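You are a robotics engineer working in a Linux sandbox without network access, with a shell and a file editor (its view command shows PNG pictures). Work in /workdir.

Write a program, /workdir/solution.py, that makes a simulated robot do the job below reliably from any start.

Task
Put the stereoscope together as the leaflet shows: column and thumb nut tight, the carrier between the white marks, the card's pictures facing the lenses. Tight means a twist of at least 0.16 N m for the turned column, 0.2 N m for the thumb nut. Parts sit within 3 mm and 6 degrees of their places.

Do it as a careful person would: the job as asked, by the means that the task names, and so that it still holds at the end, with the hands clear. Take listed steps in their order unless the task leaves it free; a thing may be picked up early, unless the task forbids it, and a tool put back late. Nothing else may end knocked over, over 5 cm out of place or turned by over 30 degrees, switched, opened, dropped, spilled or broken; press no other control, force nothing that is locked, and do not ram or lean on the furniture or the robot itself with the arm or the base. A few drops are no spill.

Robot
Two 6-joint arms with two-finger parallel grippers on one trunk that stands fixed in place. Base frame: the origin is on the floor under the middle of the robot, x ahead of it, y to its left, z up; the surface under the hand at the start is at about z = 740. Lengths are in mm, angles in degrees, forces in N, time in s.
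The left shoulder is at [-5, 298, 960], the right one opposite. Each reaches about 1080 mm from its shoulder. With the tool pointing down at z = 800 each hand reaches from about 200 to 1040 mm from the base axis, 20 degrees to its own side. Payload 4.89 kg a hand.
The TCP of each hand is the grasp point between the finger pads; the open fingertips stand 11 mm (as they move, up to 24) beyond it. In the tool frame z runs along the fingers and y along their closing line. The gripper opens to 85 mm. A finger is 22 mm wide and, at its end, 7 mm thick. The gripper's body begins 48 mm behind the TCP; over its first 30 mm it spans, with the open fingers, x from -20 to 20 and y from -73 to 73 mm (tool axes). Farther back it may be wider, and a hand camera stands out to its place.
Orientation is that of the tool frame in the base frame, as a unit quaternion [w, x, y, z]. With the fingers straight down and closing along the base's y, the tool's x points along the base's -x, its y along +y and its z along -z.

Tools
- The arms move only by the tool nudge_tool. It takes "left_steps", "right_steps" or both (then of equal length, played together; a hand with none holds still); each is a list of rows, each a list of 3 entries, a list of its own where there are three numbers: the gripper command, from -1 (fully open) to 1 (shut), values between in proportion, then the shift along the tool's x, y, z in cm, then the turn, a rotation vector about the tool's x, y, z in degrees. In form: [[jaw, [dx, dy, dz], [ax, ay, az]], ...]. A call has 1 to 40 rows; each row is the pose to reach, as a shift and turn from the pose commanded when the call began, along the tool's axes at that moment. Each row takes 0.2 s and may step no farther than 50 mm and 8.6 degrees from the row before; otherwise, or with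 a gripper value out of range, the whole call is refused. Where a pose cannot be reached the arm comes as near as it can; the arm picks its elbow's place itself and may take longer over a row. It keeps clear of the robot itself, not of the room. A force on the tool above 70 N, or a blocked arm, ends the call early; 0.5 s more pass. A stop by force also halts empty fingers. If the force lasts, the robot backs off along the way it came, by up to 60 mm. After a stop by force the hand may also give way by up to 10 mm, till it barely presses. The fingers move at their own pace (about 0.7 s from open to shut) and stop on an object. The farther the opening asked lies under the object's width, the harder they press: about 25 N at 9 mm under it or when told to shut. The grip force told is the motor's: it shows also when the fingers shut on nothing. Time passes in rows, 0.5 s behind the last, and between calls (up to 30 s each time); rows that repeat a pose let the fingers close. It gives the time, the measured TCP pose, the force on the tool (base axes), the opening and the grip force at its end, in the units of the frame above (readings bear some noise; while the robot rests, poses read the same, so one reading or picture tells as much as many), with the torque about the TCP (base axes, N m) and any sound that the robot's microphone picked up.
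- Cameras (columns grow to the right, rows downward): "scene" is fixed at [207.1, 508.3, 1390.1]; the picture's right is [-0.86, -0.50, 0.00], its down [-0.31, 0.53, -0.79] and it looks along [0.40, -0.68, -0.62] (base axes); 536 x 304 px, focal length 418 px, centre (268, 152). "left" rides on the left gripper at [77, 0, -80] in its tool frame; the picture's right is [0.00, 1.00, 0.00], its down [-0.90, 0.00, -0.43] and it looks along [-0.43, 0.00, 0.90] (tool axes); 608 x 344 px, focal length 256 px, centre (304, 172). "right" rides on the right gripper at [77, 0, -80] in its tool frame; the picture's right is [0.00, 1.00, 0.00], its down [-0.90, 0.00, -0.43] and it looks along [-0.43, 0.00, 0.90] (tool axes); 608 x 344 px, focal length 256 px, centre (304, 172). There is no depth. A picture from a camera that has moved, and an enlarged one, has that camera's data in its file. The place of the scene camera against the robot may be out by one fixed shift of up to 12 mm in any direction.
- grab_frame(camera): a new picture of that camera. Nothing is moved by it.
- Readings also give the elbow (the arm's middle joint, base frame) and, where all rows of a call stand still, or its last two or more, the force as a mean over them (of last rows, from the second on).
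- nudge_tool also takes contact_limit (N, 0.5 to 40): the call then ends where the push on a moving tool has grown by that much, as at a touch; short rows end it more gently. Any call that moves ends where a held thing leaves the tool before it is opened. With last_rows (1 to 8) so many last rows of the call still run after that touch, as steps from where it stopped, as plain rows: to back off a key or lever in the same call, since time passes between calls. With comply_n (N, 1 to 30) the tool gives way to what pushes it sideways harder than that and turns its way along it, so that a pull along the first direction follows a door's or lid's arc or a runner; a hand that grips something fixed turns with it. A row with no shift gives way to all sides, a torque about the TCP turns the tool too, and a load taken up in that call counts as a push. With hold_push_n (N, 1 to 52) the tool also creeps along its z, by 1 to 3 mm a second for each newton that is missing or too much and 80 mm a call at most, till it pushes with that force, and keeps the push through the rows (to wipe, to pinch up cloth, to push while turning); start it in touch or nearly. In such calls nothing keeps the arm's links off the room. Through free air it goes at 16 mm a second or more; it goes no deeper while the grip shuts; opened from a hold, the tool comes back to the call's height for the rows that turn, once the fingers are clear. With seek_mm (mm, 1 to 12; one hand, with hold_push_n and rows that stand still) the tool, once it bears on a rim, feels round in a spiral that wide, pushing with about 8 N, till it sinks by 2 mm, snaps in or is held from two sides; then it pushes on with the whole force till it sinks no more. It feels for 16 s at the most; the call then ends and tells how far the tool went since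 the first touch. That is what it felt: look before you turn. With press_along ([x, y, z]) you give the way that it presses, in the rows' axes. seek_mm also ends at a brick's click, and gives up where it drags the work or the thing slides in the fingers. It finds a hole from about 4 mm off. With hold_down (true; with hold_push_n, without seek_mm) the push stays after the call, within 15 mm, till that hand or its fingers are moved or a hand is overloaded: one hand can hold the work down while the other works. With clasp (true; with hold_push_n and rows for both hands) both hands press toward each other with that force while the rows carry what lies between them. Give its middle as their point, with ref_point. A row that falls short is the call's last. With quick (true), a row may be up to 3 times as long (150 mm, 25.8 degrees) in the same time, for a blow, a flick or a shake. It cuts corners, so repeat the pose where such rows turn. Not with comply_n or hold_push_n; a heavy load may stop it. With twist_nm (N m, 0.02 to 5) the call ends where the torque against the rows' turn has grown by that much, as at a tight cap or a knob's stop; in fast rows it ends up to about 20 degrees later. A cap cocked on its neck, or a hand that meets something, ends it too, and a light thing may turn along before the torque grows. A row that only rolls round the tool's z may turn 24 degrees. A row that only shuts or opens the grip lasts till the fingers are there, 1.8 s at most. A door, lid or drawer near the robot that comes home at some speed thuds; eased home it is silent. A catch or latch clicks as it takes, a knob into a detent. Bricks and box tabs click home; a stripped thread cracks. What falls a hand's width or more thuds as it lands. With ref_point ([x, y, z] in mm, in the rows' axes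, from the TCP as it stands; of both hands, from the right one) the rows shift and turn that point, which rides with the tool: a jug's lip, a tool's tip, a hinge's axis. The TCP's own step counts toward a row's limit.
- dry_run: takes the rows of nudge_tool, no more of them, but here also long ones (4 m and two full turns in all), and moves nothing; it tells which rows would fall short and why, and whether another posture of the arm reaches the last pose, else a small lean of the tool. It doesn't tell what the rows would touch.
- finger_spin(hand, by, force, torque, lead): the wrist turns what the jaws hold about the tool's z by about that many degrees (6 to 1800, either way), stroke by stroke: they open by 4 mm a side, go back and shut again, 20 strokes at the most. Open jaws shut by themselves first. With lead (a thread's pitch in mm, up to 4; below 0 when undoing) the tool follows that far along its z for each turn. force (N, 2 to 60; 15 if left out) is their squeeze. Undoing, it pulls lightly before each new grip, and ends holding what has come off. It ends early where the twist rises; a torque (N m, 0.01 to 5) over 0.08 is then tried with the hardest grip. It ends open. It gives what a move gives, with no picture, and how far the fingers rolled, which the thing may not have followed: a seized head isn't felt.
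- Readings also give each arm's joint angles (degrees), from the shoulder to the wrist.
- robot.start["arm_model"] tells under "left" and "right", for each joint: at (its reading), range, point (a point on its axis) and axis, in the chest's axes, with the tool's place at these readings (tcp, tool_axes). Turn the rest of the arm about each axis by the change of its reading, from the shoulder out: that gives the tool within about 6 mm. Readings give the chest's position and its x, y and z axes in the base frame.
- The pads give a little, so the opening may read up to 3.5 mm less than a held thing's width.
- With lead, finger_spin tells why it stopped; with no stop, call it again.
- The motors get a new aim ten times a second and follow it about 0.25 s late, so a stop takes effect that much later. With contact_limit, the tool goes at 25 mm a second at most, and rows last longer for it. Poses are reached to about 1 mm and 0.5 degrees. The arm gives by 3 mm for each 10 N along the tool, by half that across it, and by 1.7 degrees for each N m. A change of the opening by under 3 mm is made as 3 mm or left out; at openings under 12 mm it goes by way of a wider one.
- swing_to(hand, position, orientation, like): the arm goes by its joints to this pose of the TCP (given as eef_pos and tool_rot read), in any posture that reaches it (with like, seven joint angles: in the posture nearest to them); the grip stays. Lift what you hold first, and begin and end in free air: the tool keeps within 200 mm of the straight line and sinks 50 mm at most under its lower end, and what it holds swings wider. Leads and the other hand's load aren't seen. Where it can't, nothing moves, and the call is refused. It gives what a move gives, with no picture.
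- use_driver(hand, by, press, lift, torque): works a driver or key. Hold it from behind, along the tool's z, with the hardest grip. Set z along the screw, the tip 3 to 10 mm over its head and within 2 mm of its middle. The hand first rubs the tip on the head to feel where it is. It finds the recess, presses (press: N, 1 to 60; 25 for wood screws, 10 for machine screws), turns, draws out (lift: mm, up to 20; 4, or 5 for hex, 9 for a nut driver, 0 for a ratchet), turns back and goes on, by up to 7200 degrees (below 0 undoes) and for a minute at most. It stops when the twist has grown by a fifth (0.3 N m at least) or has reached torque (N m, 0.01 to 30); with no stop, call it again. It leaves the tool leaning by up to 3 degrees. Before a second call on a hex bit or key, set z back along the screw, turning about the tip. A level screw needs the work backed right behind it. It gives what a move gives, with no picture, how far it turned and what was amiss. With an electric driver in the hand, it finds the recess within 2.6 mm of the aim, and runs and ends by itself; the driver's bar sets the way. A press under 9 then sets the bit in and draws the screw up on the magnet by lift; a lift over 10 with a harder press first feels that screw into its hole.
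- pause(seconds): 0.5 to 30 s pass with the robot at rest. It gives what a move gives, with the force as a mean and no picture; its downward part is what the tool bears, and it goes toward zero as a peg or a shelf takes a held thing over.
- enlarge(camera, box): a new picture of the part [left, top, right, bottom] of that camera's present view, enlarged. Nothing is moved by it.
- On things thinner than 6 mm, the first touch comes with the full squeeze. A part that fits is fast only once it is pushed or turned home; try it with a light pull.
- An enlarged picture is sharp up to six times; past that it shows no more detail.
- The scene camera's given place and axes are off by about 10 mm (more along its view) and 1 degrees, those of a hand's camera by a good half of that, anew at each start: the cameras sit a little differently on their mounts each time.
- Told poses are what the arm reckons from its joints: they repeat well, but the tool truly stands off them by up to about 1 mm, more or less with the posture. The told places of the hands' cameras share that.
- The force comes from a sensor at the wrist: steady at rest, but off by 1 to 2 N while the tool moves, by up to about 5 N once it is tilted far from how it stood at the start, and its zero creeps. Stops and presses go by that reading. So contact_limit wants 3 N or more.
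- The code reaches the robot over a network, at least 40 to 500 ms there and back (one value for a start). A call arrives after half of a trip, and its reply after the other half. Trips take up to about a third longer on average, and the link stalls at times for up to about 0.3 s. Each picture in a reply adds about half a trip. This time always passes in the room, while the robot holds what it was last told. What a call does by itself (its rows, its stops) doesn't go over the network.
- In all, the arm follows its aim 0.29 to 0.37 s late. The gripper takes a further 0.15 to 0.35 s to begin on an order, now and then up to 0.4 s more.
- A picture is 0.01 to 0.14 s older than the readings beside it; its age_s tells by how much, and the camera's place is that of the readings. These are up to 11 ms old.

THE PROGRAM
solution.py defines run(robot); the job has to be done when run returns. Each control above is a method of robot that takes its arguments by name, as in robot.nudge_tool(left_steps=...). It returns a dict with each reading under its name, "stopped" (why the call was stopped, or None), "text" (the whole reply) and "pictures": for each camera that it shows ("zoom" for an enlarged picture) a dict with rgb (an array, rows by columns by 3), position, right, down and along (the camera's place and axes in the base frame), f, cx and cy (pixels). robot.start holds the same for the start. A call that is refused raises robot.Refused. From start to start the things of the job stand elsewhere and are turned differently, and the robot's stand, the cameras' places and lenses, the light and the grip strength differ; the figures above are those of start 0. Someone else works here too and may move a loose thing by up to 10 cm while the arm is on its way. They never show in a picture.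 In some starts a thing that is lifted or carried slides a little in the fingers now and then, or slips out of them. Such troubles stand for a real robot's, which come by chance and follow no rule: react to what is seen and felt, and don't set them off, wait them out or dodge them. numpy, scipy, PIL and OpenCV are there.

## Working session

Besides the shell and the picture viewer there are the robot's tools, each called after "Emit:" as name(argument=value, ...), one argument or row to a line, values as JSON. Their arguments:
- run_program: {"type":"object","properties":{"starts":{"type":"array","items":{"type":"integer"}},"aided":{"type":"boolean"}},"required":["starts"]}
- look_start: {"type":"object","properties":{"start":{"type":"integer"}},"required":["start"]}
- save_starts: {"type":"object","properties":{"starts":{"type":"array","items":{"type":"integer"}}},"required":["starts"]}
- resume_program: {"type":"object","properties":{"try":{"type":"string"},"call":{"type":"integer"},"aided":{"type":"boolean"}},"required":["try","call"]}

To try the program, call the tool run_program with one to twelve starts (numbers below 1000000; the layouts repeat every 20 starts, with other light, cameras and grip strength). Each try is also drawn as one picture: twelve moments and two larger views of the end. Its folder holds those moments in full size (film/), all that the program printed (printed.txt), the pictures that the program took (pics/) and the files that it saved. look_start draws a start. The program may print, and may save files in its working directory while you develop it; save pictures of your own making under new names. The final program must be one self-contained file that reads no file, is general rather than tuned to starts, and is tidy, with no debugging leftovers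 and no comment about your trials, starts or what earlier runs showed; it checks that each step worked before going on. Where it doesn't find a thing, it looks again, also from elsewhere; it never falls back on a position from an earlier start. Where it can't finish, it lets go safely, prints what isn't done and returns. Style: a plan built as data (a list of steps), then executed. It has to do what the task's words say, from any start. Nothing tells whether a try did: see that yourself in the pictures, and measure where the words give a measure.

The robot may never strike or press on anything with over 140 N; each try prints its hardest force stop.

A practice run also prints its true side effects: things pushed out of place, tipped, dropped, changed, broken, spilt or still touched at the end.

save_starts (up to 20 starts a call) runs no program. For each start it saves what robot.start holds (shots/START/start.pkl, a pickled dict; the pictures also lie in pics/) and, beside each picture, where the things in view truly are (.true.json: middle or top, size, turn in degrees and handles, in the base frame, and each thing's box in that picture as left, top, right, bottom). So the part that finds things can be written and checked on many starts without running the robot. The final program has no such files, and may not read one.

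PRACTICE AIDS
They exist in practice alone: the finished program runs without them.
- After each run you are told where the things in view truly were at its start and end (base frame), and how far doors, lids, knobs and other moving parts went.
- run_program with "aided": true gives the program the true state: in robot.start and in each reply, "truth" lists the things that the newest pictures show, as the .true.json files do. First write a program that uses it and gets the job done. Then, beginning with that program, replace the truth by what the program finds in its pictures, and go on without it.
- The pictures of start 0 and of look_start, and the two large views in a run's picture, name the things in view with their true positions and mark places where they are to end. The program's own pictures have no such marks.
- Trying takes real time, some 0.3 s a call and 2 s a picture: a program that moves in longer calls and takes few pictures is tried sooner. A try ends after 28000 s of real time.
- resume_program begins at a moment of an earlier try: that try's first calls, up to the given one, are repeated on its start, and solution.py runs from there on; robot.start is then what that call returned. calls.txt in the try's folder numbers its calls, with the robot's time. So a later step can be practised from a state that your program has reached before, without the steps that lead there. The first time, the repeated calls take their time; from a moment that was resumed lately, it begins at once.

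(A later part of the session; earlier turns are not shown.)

```bash
cd /workdir; cat dev/src/30_search.py dev/src/40_room.py
```

```text
# ----------------------------------------------------------------------------------------------------------------
# Searching the table for a shape
# ----------------------------------------------------------------------------------------------------------------

STANDING = (5, 5, 0.6, 0.15, 0.15, 5)
LEANING = (5, 5, 0.8, 2, 2, 5)
MOUNTED = (5, 5, 1.0, 0.5, 0.5, 5)
FREE = (5, 5, 5, 4, 4, 5)


def standing(body):
    """How far the pose of a loose thing may differ from the expected one."""
    return LEANING if body.kind in SLOTS or body.pose[2, 2] < 0.99 else STANDING


@functools.cache
def rests(kind):
    """The poses in which a part can rest on the floor of its frame, over the origin; the upright one is first."""
    shape = SHAPES[kind]
    planes, poses = ConvexHull(shape.corners).equations, []
    for down in [-UP] + [np.array(way, float) for way in FALLS.get(kind, ())]:
        heights = -(planes[:, :3] @ shape.middle + planes[:, 3])
        normal = planes[np.argmax(planes[:, :3] @ down / heights), :3] if down[2] >= 0 else down
        pose = frame(axes=Rotation.align_vectors([-UP], [normal])[0].as_matrix())
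        poses.append(shift(*-apply(pose, shape.middle)[:2], -apply(pose, shape.corners)[:, 2].min()) @ pose)
    return poses


@functools.cache
def stencil(kind, rest):
    """Points on the level edges that a resting part shows from above, and the headings of the edges there."""
    pose, rows = rests(kind)[rest], []
    for eye in circle(190, 400, sides=8):
        at, along, _, contour = SHAPES[kind].outline(apply(inv(pose), eye))
        at, along = apply(pose, at), along @ pose[:3, :3].T
        weight = np.where(contour, 1, 0.3) * (1 - along[:, 2] ** 2) ** 2 * (at[:, 2] < Scan.LAYER * (Scan.LAYERS - 1))
        rows.append(np.c_[at, np.arctan2(along[:, 1], along[:, 0]) / DEGREE, weight])
    rows = np.vstack(rows)
    rows = rows[np.lexsort((rows[:, 1], rows[:, 0], rows[:, 2].round()))]
    shares = np.cumsum(rows[:, 4]) / rows[:, 4].sum()
    return rows[np.searchsorted(shares, (np.arange(130) + 0.5) / 130), :4]


class Scan:
    """The level edges in the space over a stretch of the table, gathered from several views."""
    CELL, LAYER, LAYERS, HEADINGS, RIM = 3.0, 4.0, 31, 8, 80

    def __init__(self, views, low=(270, -740), high=(1130, 330), floor=TABLE):
        self.low, self.floor = np.array(low, float), floor
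        self.size = tuple(np.ceil((high - self.low) / self.CELL).astype(int).tolist())
        self.edges = np.zeros((self.LAYERS, self.size[1], self.size[0]), np.complex64)
        seen, self.maps = np.full(self.edges.shape, 0.15, np.float32), {}
        for view in views:
            image = np.dstack([cv2.GaussianBlur(view.tones, (0, 0), 0.9), view.worth()])
            lens = np.array([[view.f, 0, view.centre[0]], [0, view.f, view.centre[1]], [0, 0, 1]])
            for layer in range(self.LAYERS):
                plane = inv(view.pose) @ shift(*self.low, floor + layer * self.LAYER)
                warp = lens @ (plane[:3, [0, 1, 3]] * (self.CELL, self.CELL, 1))
                flat = cv2.warpPerspective(image, warp, self.size, flags=cv2.INTER_LINEAR | cv2.WARP_INVERSE_MAP)
                dx, dy = (cv2.Sobel(flat, -1, *way, scale=0.25) for way in ((1, 0), (0, 1)))
                xx, yy, xy = (cv2.transform(a * b, np.float32([[1, 2, 2, 0]])) for a, b in ((dx, dx), (dy, dy), (dx, dy)))
                worth = cv2.erode(flat[..., 3].copy(), None)
                gain = worth / (xx + yy + (0.12 * (flat[..., 0] + 25)) ** 2)
                self.edges[layer].real += (yy - xx) * gain
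                self.edges[layer].imag -= 2 * xy * gain
                seen[layer] += worth
        self.edges /= seen

    def along(self, layer, way):
        """How clearly an edge runs along one of the headings in each cell of a layer, with a rim of empty cells."""
        if (layer, way) not in self.maps:
            response = (self.edges[layer] * np.exp(-2j * np.pi * way / self.HEADINGS)).real
            self.maps[layer, way] = np.pad(np.rint(100 * response).astype(np.int8), self.RIM)
        return self.maps[layer, way]

    def wall(self):
        """The y of the wall on the right, from the long edge at its foot; None if there is no such edge."""
        xs, ys = (self.low[i] + self.CELL * np.arange(self.size[i]) for i in (0, 1))
        clearness = self.edges[0].real[:, (xs > 380) & (xs < 900)].mean(1) * (ys < -480)
        return ys[clearness.argmax()] if clearness.max() > 0.2 else None

    def places(self, kind, rest=0):
        """A resting part where it matches the edges, as (score, body), the best first."""
        points = stencil(kind, rest)
        span = 60 if kind == 'leaflet' else 360 / (TURNS.get(kind, 1) if abs(rests(kind)[rest][2, 2]) > 0.9 else 1)
        count = 1 if span < 45 else int(np.ceil(span * DEGREE * min(140, SHAPES[kind].radius) / 5))
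        best, yaws = np.full(self.size[::-1], -1, np.int16), np.zeros(self.size[::-1])
        for yaw in (np.arange(count) / count - 0.5) * span:
            cells = np.rint(apply(turn(z=yaw), points[:, :3]) / (self.CELL, self.CELL, self.LAYER)).astype(int)
            ways = np.rint((points[:, 3] + yaw) * self.HEADINGS / 180).astype(int) % self.HEADINGS
            score = np.zeros_like(best)
            for (x, y, layer), way in zip((cells + (self.RIM, self.RIM, 0)).tolist(), ways.tolist()):
                score += self.along(layer, way)[y:y + self.size[1], x:x + self.size[0]]
            yaws[score > best] = yaw
            np.maximum(best, score, out=best)
        rows, columns = np.nonzero((best == ndimage.maximum_filter(best, 9)) & (best > 0))
        for i in np.argsort(-best[rows, columns])[:300]:
            cell = rows[i], columns[i]
            place = shift(*(self.low + self.CELL * np.array(cell[::-1])), self.floor) @ turn(z=yaws[cell])
            yield best[cell] / (100 * len(points)), Body(SHAPES[kind], place @ rests(kind)[rest], kind)


def reversed_pose(body):
    """The body's pose if it stood the other way round in the same place."""
    return body.pose @ shift(*body.shape.middle) @ turn(z=180) @ shift(*-body.shape.middle)


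def overlap(a, b):
    return norm(a.middle - b.middle) < a.shape.radius + b.shape.radius and any(
        x.shape.distance(apply(inv(x.pose) @ y.pose, y.shape.sparse)).min() < -2 for x, y in ((a, b), (b, a)))


@dataclass
class Find:
    """A body as fitted to views, and how well its edges and its colours agree with them."""
    body: Body
    edges: float = 0.0
    colours: float = 0.0

    @property
    def rating(self):
        return self.edges + self.colours

    @property
    def likely(self):
        return (self.edges > 0.42 and self.colours > 0.3) or (self.edges > 0.68 and self.colours > 0.1)

    @property
    def sure(self):
        return self.edges > 0.54 and self.colours > 0.42


def examine(body, views, spread, reach=5.0, bias=0.15):
    """Fits a copy of the body to the views; if its two ends differ, it is turned round where that wins by the bias."""
    views, finds = [view.without(body) for view in views], []
    for pose in [body.pose] + ([reversed_pose(body)] if body.kind in ('rail', 'hood', 'card') else []):
        trial = replace(body, pose=pose)
        finds.append(Find(trial, locate(trial, views, spread, reach), colour_share(trial, views)))
    return finds[-1] if finds[-1].rating > finds[0].rating + bias else finds[0]


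def search(kind, views, scan, allowed, expected=()):
    """Looks for a thing at the expected poses, then all over the scan in each way that it can rest; None if in vain."""

    def scanned(rest):
        places = list(itertools.islice((place for place in scan.places(kind, rest) if allowed(place[1])), 20))
        places = [place for place in places if place[0] > places[0][0] - 0.15]
        return [body for _, body in sorted(places, key=lambda p: -p[0] - 0.4 * colour_share(p[1], views))[:3]]

    best, first = Find(None), [Body(SHAPES[kind], pose, kind) for pose in expected]
    for bodies in itertools.chain([first], map(scanned, range(kind in SLOTS, len(rests(kind))))):
        for body in bodies:
            find = examine(body, views, standing(body), 15 if kind == 'leaflet' else 5, bias=0)
            best = max(best, find, key=lambda f: (f.sure, f.likely, f.rating))
            if best.sure:
                return best.body
    return best.body if best.likely else None


# ----------------------------------------------------------------------------------------------------------------
# Planning: free ways, grips and viewpoints
# ----------------------------------------------------------------------------------------------------------------

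NEIGHBOURS = Shape([box((-700, 300), (30, 700), (0, 40), 'air'), box((-700, 300), (160, 700), (0, 130), 'air'),
                    box((0, 300), (100, 700), (0, 270), 'air')], spacing=200)


@dataclass
class Grasp:
    """How an arm takes a part (the part then lying at start), and the pose in which it is to leave it."""
    arm: Arm
    hold: Hold
    tool: np.ndarray
    start: np.ndarray
    end: np.ndarray
    cost: float


class Room:
    """What stands on the table, and where the arms may go."""
    HOVER, TRANSIT, SNUG = 70.0, 105.0, 1.4

    def __init__(self, arms):
        self.arms, self.bodies, self.fences = arms, {}, []
        self.wall, self.back = -1000.0, 1200.0

    def fence_in(self):
        """Keeps the arms out of the place to the left of the parts, and from behind the leaflet."""
        leaflet = self.bodies['leaflet'].balls()
        left = max(body.balls()[:, 1].max() for body in self.bodies.values())
        self.fences = [Body(NEIGHBOURS, shift(leaflet[:, 0].min(), left, TABLE))]
        self.back = leaflet[:, 0].max() + 10

    def others(self, *left_out):
        busy = list(left_out) + [arm.load.body for arm in self.arms if arm.load]
        return [body for body in self.bodies.values() if body not in busy] + self.fences

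    def clearance(self, balls, bodies):
        low, high = (balls[:, :3] - balls[:, 3:]).min(0), (balls[:, :3] + balls[:, 3:]).max(0)
        near = [b for b in bodies if norm(np.clip(b.middle, low, high) - b.middle) < b.shape.radius + 40]
        return min([low[2] - TABLE, low[1] - self.wall - 10, self.back - high[0]] + [b.clearance(balls) for b in near])

    def room_at(self, arm, pose, opening, bodies, cargo=()):
        """How much room there is round an arm, its hand and its cargo (balls in the tool frame) at a pose."""
        links = arm.links(pose)
        if links is None:
            return -100.0
        hand = placed(pose, np.vstack([hand_balls(round(opening)), *cargo]))
        return min(self.clearance(links, bodies) - 3, self.clearance(hand, bodies))

    def route(self, arm, goal):
        """Poses that lead the arm and what it holds to the goal, or None."""
        bodies, cargo = self.others(), arm.cargo
        other = self.arms[1 - self.arms.index(arm)]
        still = placed(other.pose, hand_balls(85)[hand_balls(85)[:, 3] > 6])
        still = still if other.links(other.pose) is None else np.vstack([still, other.links(other.pose)])

        def room(pose):
            least = self.room_at(arm, pose, arm.opening, bodies, [cargo])
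            if least > -100:
                moving = np.vstack([arm.links(pose), placed(pose, np.array([(0, 0, -30, 80), (60, 0, -90, 60)]))])
                least = min(least, (cdist(moving[:, :3], still[:, :3]) - moving[:, 3:] - still[:, 3]).min() - 10)
            return least

        def above(pose, height):
            pose = raised(pose, max(0.0, height - pose[2, 3]))
            inward = unit((arm.base - pose[:3, 3]) * (1, 1, 0))
            return next((p for p in (shift(*inward * d) @ pose for d in range(0, 200, 20)) if arm.links(p) is not None),
                        pose)

        def wanted(pose):
            return min([13.5] + [least for at, least in ends if apart(at, pose) < 80])

        start = above(arm.pose, 0)
        ends = [(pose, max(room(pose), -20) - 1.5) for pose in (start, goal)]
        hanging = np.vstack([hand_balls(round(arm.opening)), cargo])
        low = max(TABLE + self.TRANSIT + pose[2, 3] - placed(pose, hanging)[:, 2].min() for pose in (start, goal))
        low = low if apart(start, goal) > 120 else 0.0
        top = max(start[2, 3], goal[2, 3], low)
        centre = arm.rolled(np.array([560, arm.base[1] * 0.45, 1120]), -UP, (arm.roll(start) + arm.roll(goal)) / 2)
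        detours = [[above(start, h), above(goal, h)] for h in (low, top, top + 40, top + 90, top + 150, top + 220)]
        detours += [[above(start, h), centre, above(goal, h)] for h in (top + 40, 1060, 1130)]
        detours += [[shift(*way) @ start, above(shift(*way) @ start, h), above(goal, h)]
                    for distance in (50, 100) for way in circle(distance, 0, sides=8) for h in (top + 10, top + 90)]
        for detour in detours:
            corners = [start] + detour + [goal]
            legs = [(a, b) for a, b in zip(corners, corners[1:]) if max(gap(a, b)) > 0.5] or [(start, goal)]
            if all(room(pose) >= wanted(pose) for a, b in legs for pose in arm.swing(a, b, 16, 6)):
                legs = [(arm.pose, start)] * (apart(arm.pose, start) > 1) + legs
                return [pose for a, b in legs for pose in arm.swing(a, b, *((36, 7) if arm.load else (44, 14))) + [b]]
        return None

    def handling_cost(self, arm, hold, tool, part, pose, rise, bodies):
        """The cost of gripping or releasing a part at a pose and moving it up from there, or None if that won't go."""
        at = straightened(pose) @ tool
        lean, slant, least = angle(at[:3, 2], -UP), abs(at[2, 1]), 40.0
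        if lean > 62 or slant > 0.35 or any(arm.links(raised(at, h)) is None for h in (0, rise)):
            return None
        for there, opening, near in ((at, hold.approach, bodies + [replace(part, pose=pose)]), (at, hold.width, bodies),
                                     (at @ shift(z=-self.HOVER), hold.approach, bodies),
                                     (at @ shift(z=-self.HOVER / 2), hold.approach, bodies),
                                     (raised(at, rise / 2), hold.width, bodies), (raised(at, rise), hold.width, bodies)):
            least = min(least, self.room_at(arm, there, opening, near))
            if least < self.SNUG:
                return None
        return lean / 60 + 3 * slant + (abs(arm.roll(at)) / 200) ** 2 + max(0.0, 5 - least) / 20

    def grasp(self, part, ends, rise, bodies, fitting=True, start=None):
        """The best way to bring a part from where it lies to one of the poses in ends, or None.

        Fitting is left to the right arm, and to the holds that are made for it.
        """
        start, turns, best = part.pose if start is None else start, likenesses(part.kind), None
        options = [(hold.cost + abs(lean) / 60 + (arm.side == 'left'), arm, hold, lean, flip)
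                   for arm in self.arms[:1 if fitting else 2] for hold in HOLDS[part.kind] if hold.fitting or not fitting
                   for lean in hold.leans for flip in (SIDES if len(turns) == 1 else [1])]
        for cost, arm, hold, lean, flip in sorted(options, key=lambda option: option[0]):
            if best and cost > best.cost - 0.3:
                break
            tool, chosen = hold.tool(lean, flip), []
            for poses in ([start], ends):
                rated = [(self.handling_cost(arm, hold, tool, part, p @ t, rise, bodies), p @ t)
                         for p in poses for t in turns]
                rated = [r for r in rated if r[0] is not None]
                if not rated:
                    break
                chosen.append(min(rated, key=lambda r: r[0]))
            else:
                total = cost + chosen[0][0] + chosen[1][0]
                if not best or total < best.cost:
                    best = Grasp(arm, hold, tool, chosen[0][1], chosen[1][1], total)
        return best

    def rolls(self, arm, position, opening, bodies):
        """The widest range over which the last joint can turn a hand that points down there."""
        free = [(self.room_at(arm, arm.rolled(position, -UP, roll), opening, bodies) > self.SNUG, roll)
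                for roll in range(-160, 161, 10)]
        runs = [[roll for _, roll in run] for is_free, run in itertools.groupby(free, lambda f: f[0]) if is_free]
        widest = max(runs, key=len, default=[])
        if len(widest) < 8:
            raise Trouble('there is no room to turn the hand')
        return widest[0], widest[-1]

    def open_ground(self, part):
        """A place on the table for the part, with much room round it."""
        taken = np.vstack([body.balls() for body in self.others(part)])[:, :2]
        grid = np.array(list(itertools.product(range(440, 741, 20), np.arange(self.wall + 240, 60, 20))))
        room = cdist(grid, taken).min(1) - part.shape.radius
        return shift(*grid[np.argmax(np.minimum(room, 70) - 0.05 * norm(grid - part.middle[:2], axis=1))], TABLE)

    def showing_places(self, arm, near):
        """Tool poses near a given one at which the held part shows against the bare table, the best first."""
        bodies, cargo = self.others(), arm.cargo

        def cost(pose):
            eye = (pose @ CAMERA)[:3, 3]
            rays = apply(pose, cargo[:, :3]) - eye
            behind = eye + rays * (eye[2] - TABLE - 1) / np.maximum(-rays[:, 2:], 10)
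            return hidden(behind, eye, bodies).mean() + gap(pose, near)[0] / 450

        ways = [way for height in (25, 70) for r in (0, 50, 100) for way in circle(r, height, sides=8 if r else 1)]
        poses = sorted((shift(*way) @ near for way in ways), key=cost)
        return (pose for pose in poses if self.room_at(arm, pose, arm.opening, bodies, [cargo]) > 18)

    def viewpoints(self, arm, points, earlier=()):
        """Tool poses from which the arm's camera sees the points well and from a new side, the best first."""
        middle = (points.min(0) + points.max(0)) / 2
        distance = max(210.0, 1.5 * norm(points - middle, axis=1).max())
        bodies, rated = self.others(), []

        def slant(tool):
            sideways = unit(middle - (tool @ CAMERA)[:3, 3]) * (1, 1, 0)
            return sideways / max(0.43, norm(sideways))

        for bearing, lean, extra in itertools.product(range(0, 360, 30), (0, -20, 16), (0, 80)):
            axes = turn(z=bearing) @ DOWN @ turn(y=lean)
            along = (axes @ CAMERA)[:3, 2]
            eye = middle - along * (distance + extra)
            pose = shift(*(eye - (axes @ CAMERA)[:3, 3])) @ axes
            if arm.links(pose) is not None:
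                novelty = min([0.7 * abs(np.cross(slant(pose), slant(tool))[2]) + 0.15 * norm(slant(pose) - slant(tool)) ** 2
                               for tool in earlier] + [1.1])
                effort = abs(arm.roll(pose) - arm.roll(arm.pose)) / 400 + abs(lean) / 100 + extra / 200
                rated.append((effort - novelty + 2 * hidden(points, eye, self.bodies.values()).mean(), pose))
        for _, pose in sorted(rated, key=lambda r: r[0]):
            if self.room_at(arm, pose, arm.opening, bodies, [arm.cargo]) > 15:
                yield pose
```

```bash
cd /workdir; cat dev/src/50_bench.py
```

```text
# ----------------------------------------------------------------------------------------------------------------
# Looking, moving, taking and setting down
# ----------------------------------------------------------------------------------------------------------------

IN_HAND = (3, 0.4, 3, 0.8, 4, 0.8)
HEAVIEST = 1.9
PARKED = dict(left=shift(380, 380, 1130) @ DOWN, right=shift(420, -300, 1130) @ DOWN)


def sights(body, near=None, radius=45.0):
    """Points just off a body's upper skin: all over it, or round a place."""
    shape = body.shape
    points, normals = apply(body.pose, shape.skin + shape.skin_normals), shape.skin_normals @ body.pose[2, :3]
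    keep = (normals > -0.5) & (near is None or norm(points[:, :2] - near[:2], axis=1) < radius)
    return points[keep][::1 + keep.sum() // 120]


def confirm(body, views, spread, reach=6.0):
    """Fits a body to close views, of which the newest must show it too; it is an error if it is not there."""
    before = body.pose
    if locate(body, views, spread, reach) < 0.4 or edge_share(body, views[-1:]) < 0.27:
        body.pose = before
        raise Trouble(f'the {body.kind} is not where it was')


class Bench:
    """The two arms at the table."""

    def __init__(self, robot):
        self.link = Link(robot)
        self.right, self.left = Arm(self.link, 'right'), Arm(self.link, 'left')
        self.room = Room([self.right, self.left])
        self.bodies = self.room.bodies

    def go(self, arm, goals, **options):
        """Takes the tool to the first of the goals to which there is a free way."""
        for goal in goals:
            if max(gap(arm.pose, goal)) < 1.5:
                return
            route = self.room.route(arm, goal)
            if route:
                arm.move(route + [goal], quick=arm.load is None, **options)
                if gap(arm.pose, goal)[0] > 6:
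                    raise Trouble(f'the {arm.side} arm fell short')
                return
        raise Trouble(f'there is no free way for the {arm.side} arm')

    def park(self, arm):
        if gap(arm.pose, PARKED[arm.side])[0] > 20:
            self.go(arm, [PARKED[arm.side]])

    def travel(self, arm, goals):
        """Moves one arm, with the other one parked."""
        self.park(self.left if arm is self.right else self.right)
        self.go(arm, goals)

    def picture(self, arm, points=None, margin=8.0):
        """A view of the points, or a whole one, from where the hand is."""
        if points is not None:
            points = np.vstack([points + (a * margin, b * margin, 0) for a in SIDES for b in SIDES])
        if arm.load:
            arm.load.body.pose = arm.pose @ arm.load.grip
        return arm.picture([replace(b) if arm.load and b is arm.load.body else b for b in self.bodies.values()], points)

    def look_round(self, arm, points, count, earlier=(), margin=12.0):
        """Views of the points from that many sides, other than those of the earlier tool poses."""
        views = []
        for _ in range(count):
            poses = self.room.viewpoints(arm, points, list(earlier) + [view.tool for view in views])
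            self.travel(arm, itertools.islice(poses, 8))
            views.append(self.picture(arm, points, margin))
        return views

    def calibrate(self, arm):
        """Finds how a camera sits, from the finger pads at two openings, before another background if need be."""
        for bearing in (0, 40, -40):
            self.travel(arm, [shift(450, PARKED[arm.side][1, 3] / 2, 1100) @ turn(z=bearing) @ DOWN])
            pads, fits = [], []
            for opening in (70, 30):
                arm.set_fingers(opening)
                body = Body(pad_shape(arm.opening), np.eye(4))
                view = arm.picture([], apply(arm.pose, [c + (0, s * 12, s * 8) for c in body.shape.corners for s in SIDES]))
                pads.append(Guess(body, [view.without(view.screens[-1]).from_tool()], (0.02, 0.05, 0.05, 0.02, 0.02, 0.02)))
            for start in itertools.product((0, -6, 6, -12, 12), (0, -6, 6), (0, -11, 11)):
                arm.mount.pose = shift(*start)
                fits.append((min(fit(pads, (7, 4, 2.5, 1.5, 0.8), arm.mount)), arm.mount.pose))
            arm.mount.pose = max(fits, key=lambda f: f[0])[1]
            if min(fit(pads, (3, 2, 1, 0.7), arm.mount)) > 0.55:
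                arm.pads = pads
                return
        raise Trouble(f'the {arm.side} camera does not show the finger pads clearly')

    @staticmethod
    def fit_in_hand(arm, view, start, reach=2.0):
        """The share of the held part's outline that a view shows near a pose in the hand, and the pose it has there."""
        part, view = replace(arm.load.body, pose=start), view.from_tool()
        view.screens = view.screens[-1:]
        guess = Guess(part, [view], IN_HAND, shift(z=fingertip(arm.opening) - 6))
        if reach > 3:
            guess = replace(guess, spread=np.multiply(IN_HAND, (3, 1, 3, 1, 3, 1)))
            guess.search(reach, 5, (0, 2, 4))
        return fit([guess], (2.0, 1.2, 0.8))[0], part.pose

    def check_grip(self, arm, near):
        """Looks at the held part near a pose of it, and follows it if it has slid."""
        load, pads = arm.load, shift(z=fingertip(arm.opening) - 6)
        self.travel(arm, itertools.islice(self.room.showing_places(arm, near @ inv(load.grip)), 4))
        view = self.picture(arm, sights(replace(load.body, pose=arm.pose @ load.grip)))
        if not arm.holds():
            raise Trouble(f'the {load.body.kind} has slipped out of the fingers')
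        share, seen = self.fit_in_hand(arm, view, load.seen)
        for swing in (0, 8, -8, 16, -16, 24, -24):
            other = self.fit_in_hand(arm, view, pads @ turn(y=swing) @ inv(pads) @ load.seen, 12)
            share, seen = other if other[0] > share + 0.04 else (share, seen)
            if share > 0.9 * load.share:
                break
        if share < 0.55 * load.share:
            raise Trouble(f'the {load.body.kind} does not show in the fingers as it should')
        if max(gap(seen, load.seen)) > 1.5:
            load.grip, load.seen = seen @ inv(load.seen) @ load.grip, seen

    def take(self, part, grasp, views, spread):
        """Closes the fingers on a part; it is looked at again over it and when the fingers stand round it."""
        arm, hold, part.pose = grasp.arm, grasp.hold, grasp.start
        self.travel(arm, [straightened(part.pose) @ grasp.tool @ shift(z=-Room.HOVER)])
        arm.set_fingers(hold.approach)
        views = views + [self.picture(arm, sights(part))]
        confirm(part, views, spread, 4)
        goal = straightened(part.pose) @ grasp.tool
        near = goal @ shift(z=-hold.reach - 10)
        arm.move(between(arm.pose, near, 8) + between(near, goal, 2.5) + [goal], contact_limit=5)
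        arm.settle(goal)
        views.append(self.picture(arm, sights(part)))
        confirm(part, views, spread, 2)
        part.pose, free = straightened(part.pose), arm.force[2]
        arm.set_fingers(0)
        if not max(0.9, hold.width - 5) < arm.opening < hold.width + 4:
            raise Trouble(f'the fingers did not close on the {part.kind}')
        view = self.picture(arm, sights(part))
        miss = to_vector(inv(part.pose @ grasp.tool) @ view.tool) * (1, 0, 1, 0, 1, 0)
        arm.load = Load(part, hold, part.pose, free, inv(grasp.tool @ from_vector(miss)))
        arm.load.share, arm.load.seen = self.fit_in_hand(arm, view, arm.load.grip)

    @staticmethod
    def lift(arm, height):
        arm.move(between(arm.pose, raised(arm.pose, height), 8) + [raised(arm.pose, height)])

    def lift_off(self, arm, height):
        """Lifts the part that was just gripped; if anything hangs on it, both go back down."""
        start, kind = arm.pose, arm.load.body.kind
        self.lift(arm, height)
        if arm.load.free - arm.force[2] > HEAVIEST:
            arm.play(between(arm.pose, start, 2), contact_limit=6)
            self.release(arm, arm.load.hold.approach)
            raise Trouble(f'something hangs on the {kind}')

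    @staticmethod
    def lower(arm, seat, depth):
        """Lowers the held part by depth onto its seat, until it touches; returns how far above the seat it is."""
        top = min(depth + 5, max(depth, arm.height_over(seat)) + 3)
        start = raised(seat, top) @ inv(arm.load.grip)
        arm.move(between(arm.pose, start, 4, 2) + [start], contact_limit=8)
        arm.settle(start, arm.load.grip)
        middle = np.linspace(depth - 5, 4, int(max(0, np.ceil((depth - 9) / 2.3))))
        heights = np.minimum.accumulate(np.r_[np.arange(top - 1, depth - 4.5, -1), middle, np.arange(3, -6, -1)])
        arm.play([raised(start, height - top) for height in heights], contact_limit=3.5)
        return arm.height_over(seat)

    def insert(self, arm, seat, depth, slack, sideways=0.0):
        """Tries the held part on its seat, then a little to either side, then by feel; tells whether it went in."""
        across, closing = (unit(arm.pose[:3, axis] * (1, 1, 0)) for axis in (0, 1))
        for offset in (0, 0.9, -0.9, 1.8, -1.8, 0):
            height = self.lower(arm, shift(*offset * across + sideways * closing) @ seat, depth)
            if height < max(slack, depth - 7):
                break
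        return height < min(slack, 3) or (height < slack and depth < 13) or self.feel(arm, seat) < slack

    @staticmethod
    def feel(arm, seat):
        """Feels round for the way in; returns how far above the seat the held part is then."""
        arm.play([arm.pose] * 2, hold_push_n=6, seek_mm=3, press_along=(-UP @ arm.pose[:3, :3]).tolist())
        return arm.height_over(seat)

    @staticmethod
    def release(arm, opening):
        """Opens the fingers and draws them back."""
        if arm.load:
            arm.load.body.pose, arm.load = arm.pose @ arm.load.grip, None
        arm.set_fingers(opening)
        away = arm.pose @ shift(z=-Room.HOVER)
        arm.move(between(arm.pose, away, 15) + [away])

    def set_down(self, arm, pose):
        """Stands the held part at a pose on the table or in a slot of the holder."""
        self.check_grip(arm, raised(pose, 30))
        self.travel(arm, [raised(pose, 30) @ inv(arm.load.grip)])
        if pose[2, 3] > TABLE + 3 and pose[2, 2] > 0.9:
            self.insert(arm, pose, 10, 5)
        else:
            self.lower(arm, pose, 5)
        self.release(arm, arm.load.hold.approach)

    def let_go(self, arm):
        """Frees a hand after a mishap: what it still holds goes back to where it was, or down where the hand is."""
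        try:
            if arm.load and arm.holds():
                self.lift(arm, max(5.0, min(70.0, TABLE + 230 - (arm.pose @ arm.load.grip)[2, 3])))
                self.set_down(arm, arm.load.origin)
                return
        except Trouble:
            if arm.load and arm.holds():
                floor = raised(arm.pose, TABLE - 3 - placed(arm.pose, arm.cargo)[:, 2].min())
                arm.play(between(arm.pose, floor, 4), contact_limit=4)
        arm.load = None
        if self.room.clearance(placed(arm.pose, hand_balls(round(arm.opening))), self.room.others()) < 20:
            self.release(arm, min(WIDEST, max(arm.aim, arm.opening + 12) if arm.aim < 1 else arm.aim))

    def screw(self, arm, seat, twist, rolls):
        """Turns the held part clockwise, stroke by stroke, until it takes the twist."""
        part, hold, height = arm.load.body, arm.load.hold, arm.height_over(seat)
        part.pose, arm.load = levelled(arm.pose @ arm.load.grip, seat[2, 3]), None
        low = (part.pose @ hold.tool(0, 1))[:3, 3]
        centre, zero = apply(inv(arm.pose), np.r_[low[:2], arm.pose[2, 3]]), arm.twist

        def stroke(by, pace, **options):
            count = int(np.ceil(by / pace))
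            rows = [(0, 0, 0, 0, 0, by * i / count) for i in range(1, count + 1)]
            return arm.send(rows, ref_point=centre.tolist(), **options)['stopped']

        for _ in range(3 + int((max(height, 0) + 3) / PITCH * 360 / (rolls[1] - rolls[0] - 25))):
            start, twists = arm.roll(arm.pose), [0.0]
            stopped = stroke(max(5.0, rolls[1] - 25 - start), 23.5 if height > 2.2 else 12, hold_push_n=6, twist_nm=0.14)
            if stopped or arm.twist - zero > 0.1:
                while len(twists) < 6 and twists[-1] < twist + 0.11 and arm.roll(arm.pose) < rolls[1]:
                    stroke(5, 2.5, hold_push_n=5)
                    twists.append(arm.twist - zero if arm.pose[2, 3] > low[2] - 2.8 else 0.0)
                if max(twists) >= twist + 0.07:
                    return
            height = max(0.0, height - (arm.roll(arm.pose) - start) / 360 * PITCH)
            arm.aim, by = hold.width + 9, rolls[0] - arm.roll(arm.pose)
            count, rise = int(np.ceil(abs(by) / 23.5)), (inv(arm.commanded) @ arm.pose)[2, 3]
            arm.send([np.zeros(6)] + [(0, 0, rise, 0, 0, by * i / count) for i in range(count + 1)])
            zero, centre = arm.twist, np.zeros(3)
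            arm.move([arm.rolled(low + UP * height, -UP, arm.roll(arm.pose))] * 2, opening=0)
            if arm.opening < hold.width - 5:
                raise Trouble(f'the {part.kind} has come off its thread')
            if len(twists) > 4 and max(twists) > 0.1:
                reply = self.link.call('finger_spin', hand=arm.side, by=60, force=60, torque=twist + 0.1, lead=PITCH)
                arm.commanded = arm.pose
                if 'torque asked' in (reply['stopped'] or ''):
                    return
                arm.move([arm.rolled(low, -UP, arm.roll(arm.pose))] * 2, opening=0)
        raise Trouble(f'the {part.kind} does not get tight')
```

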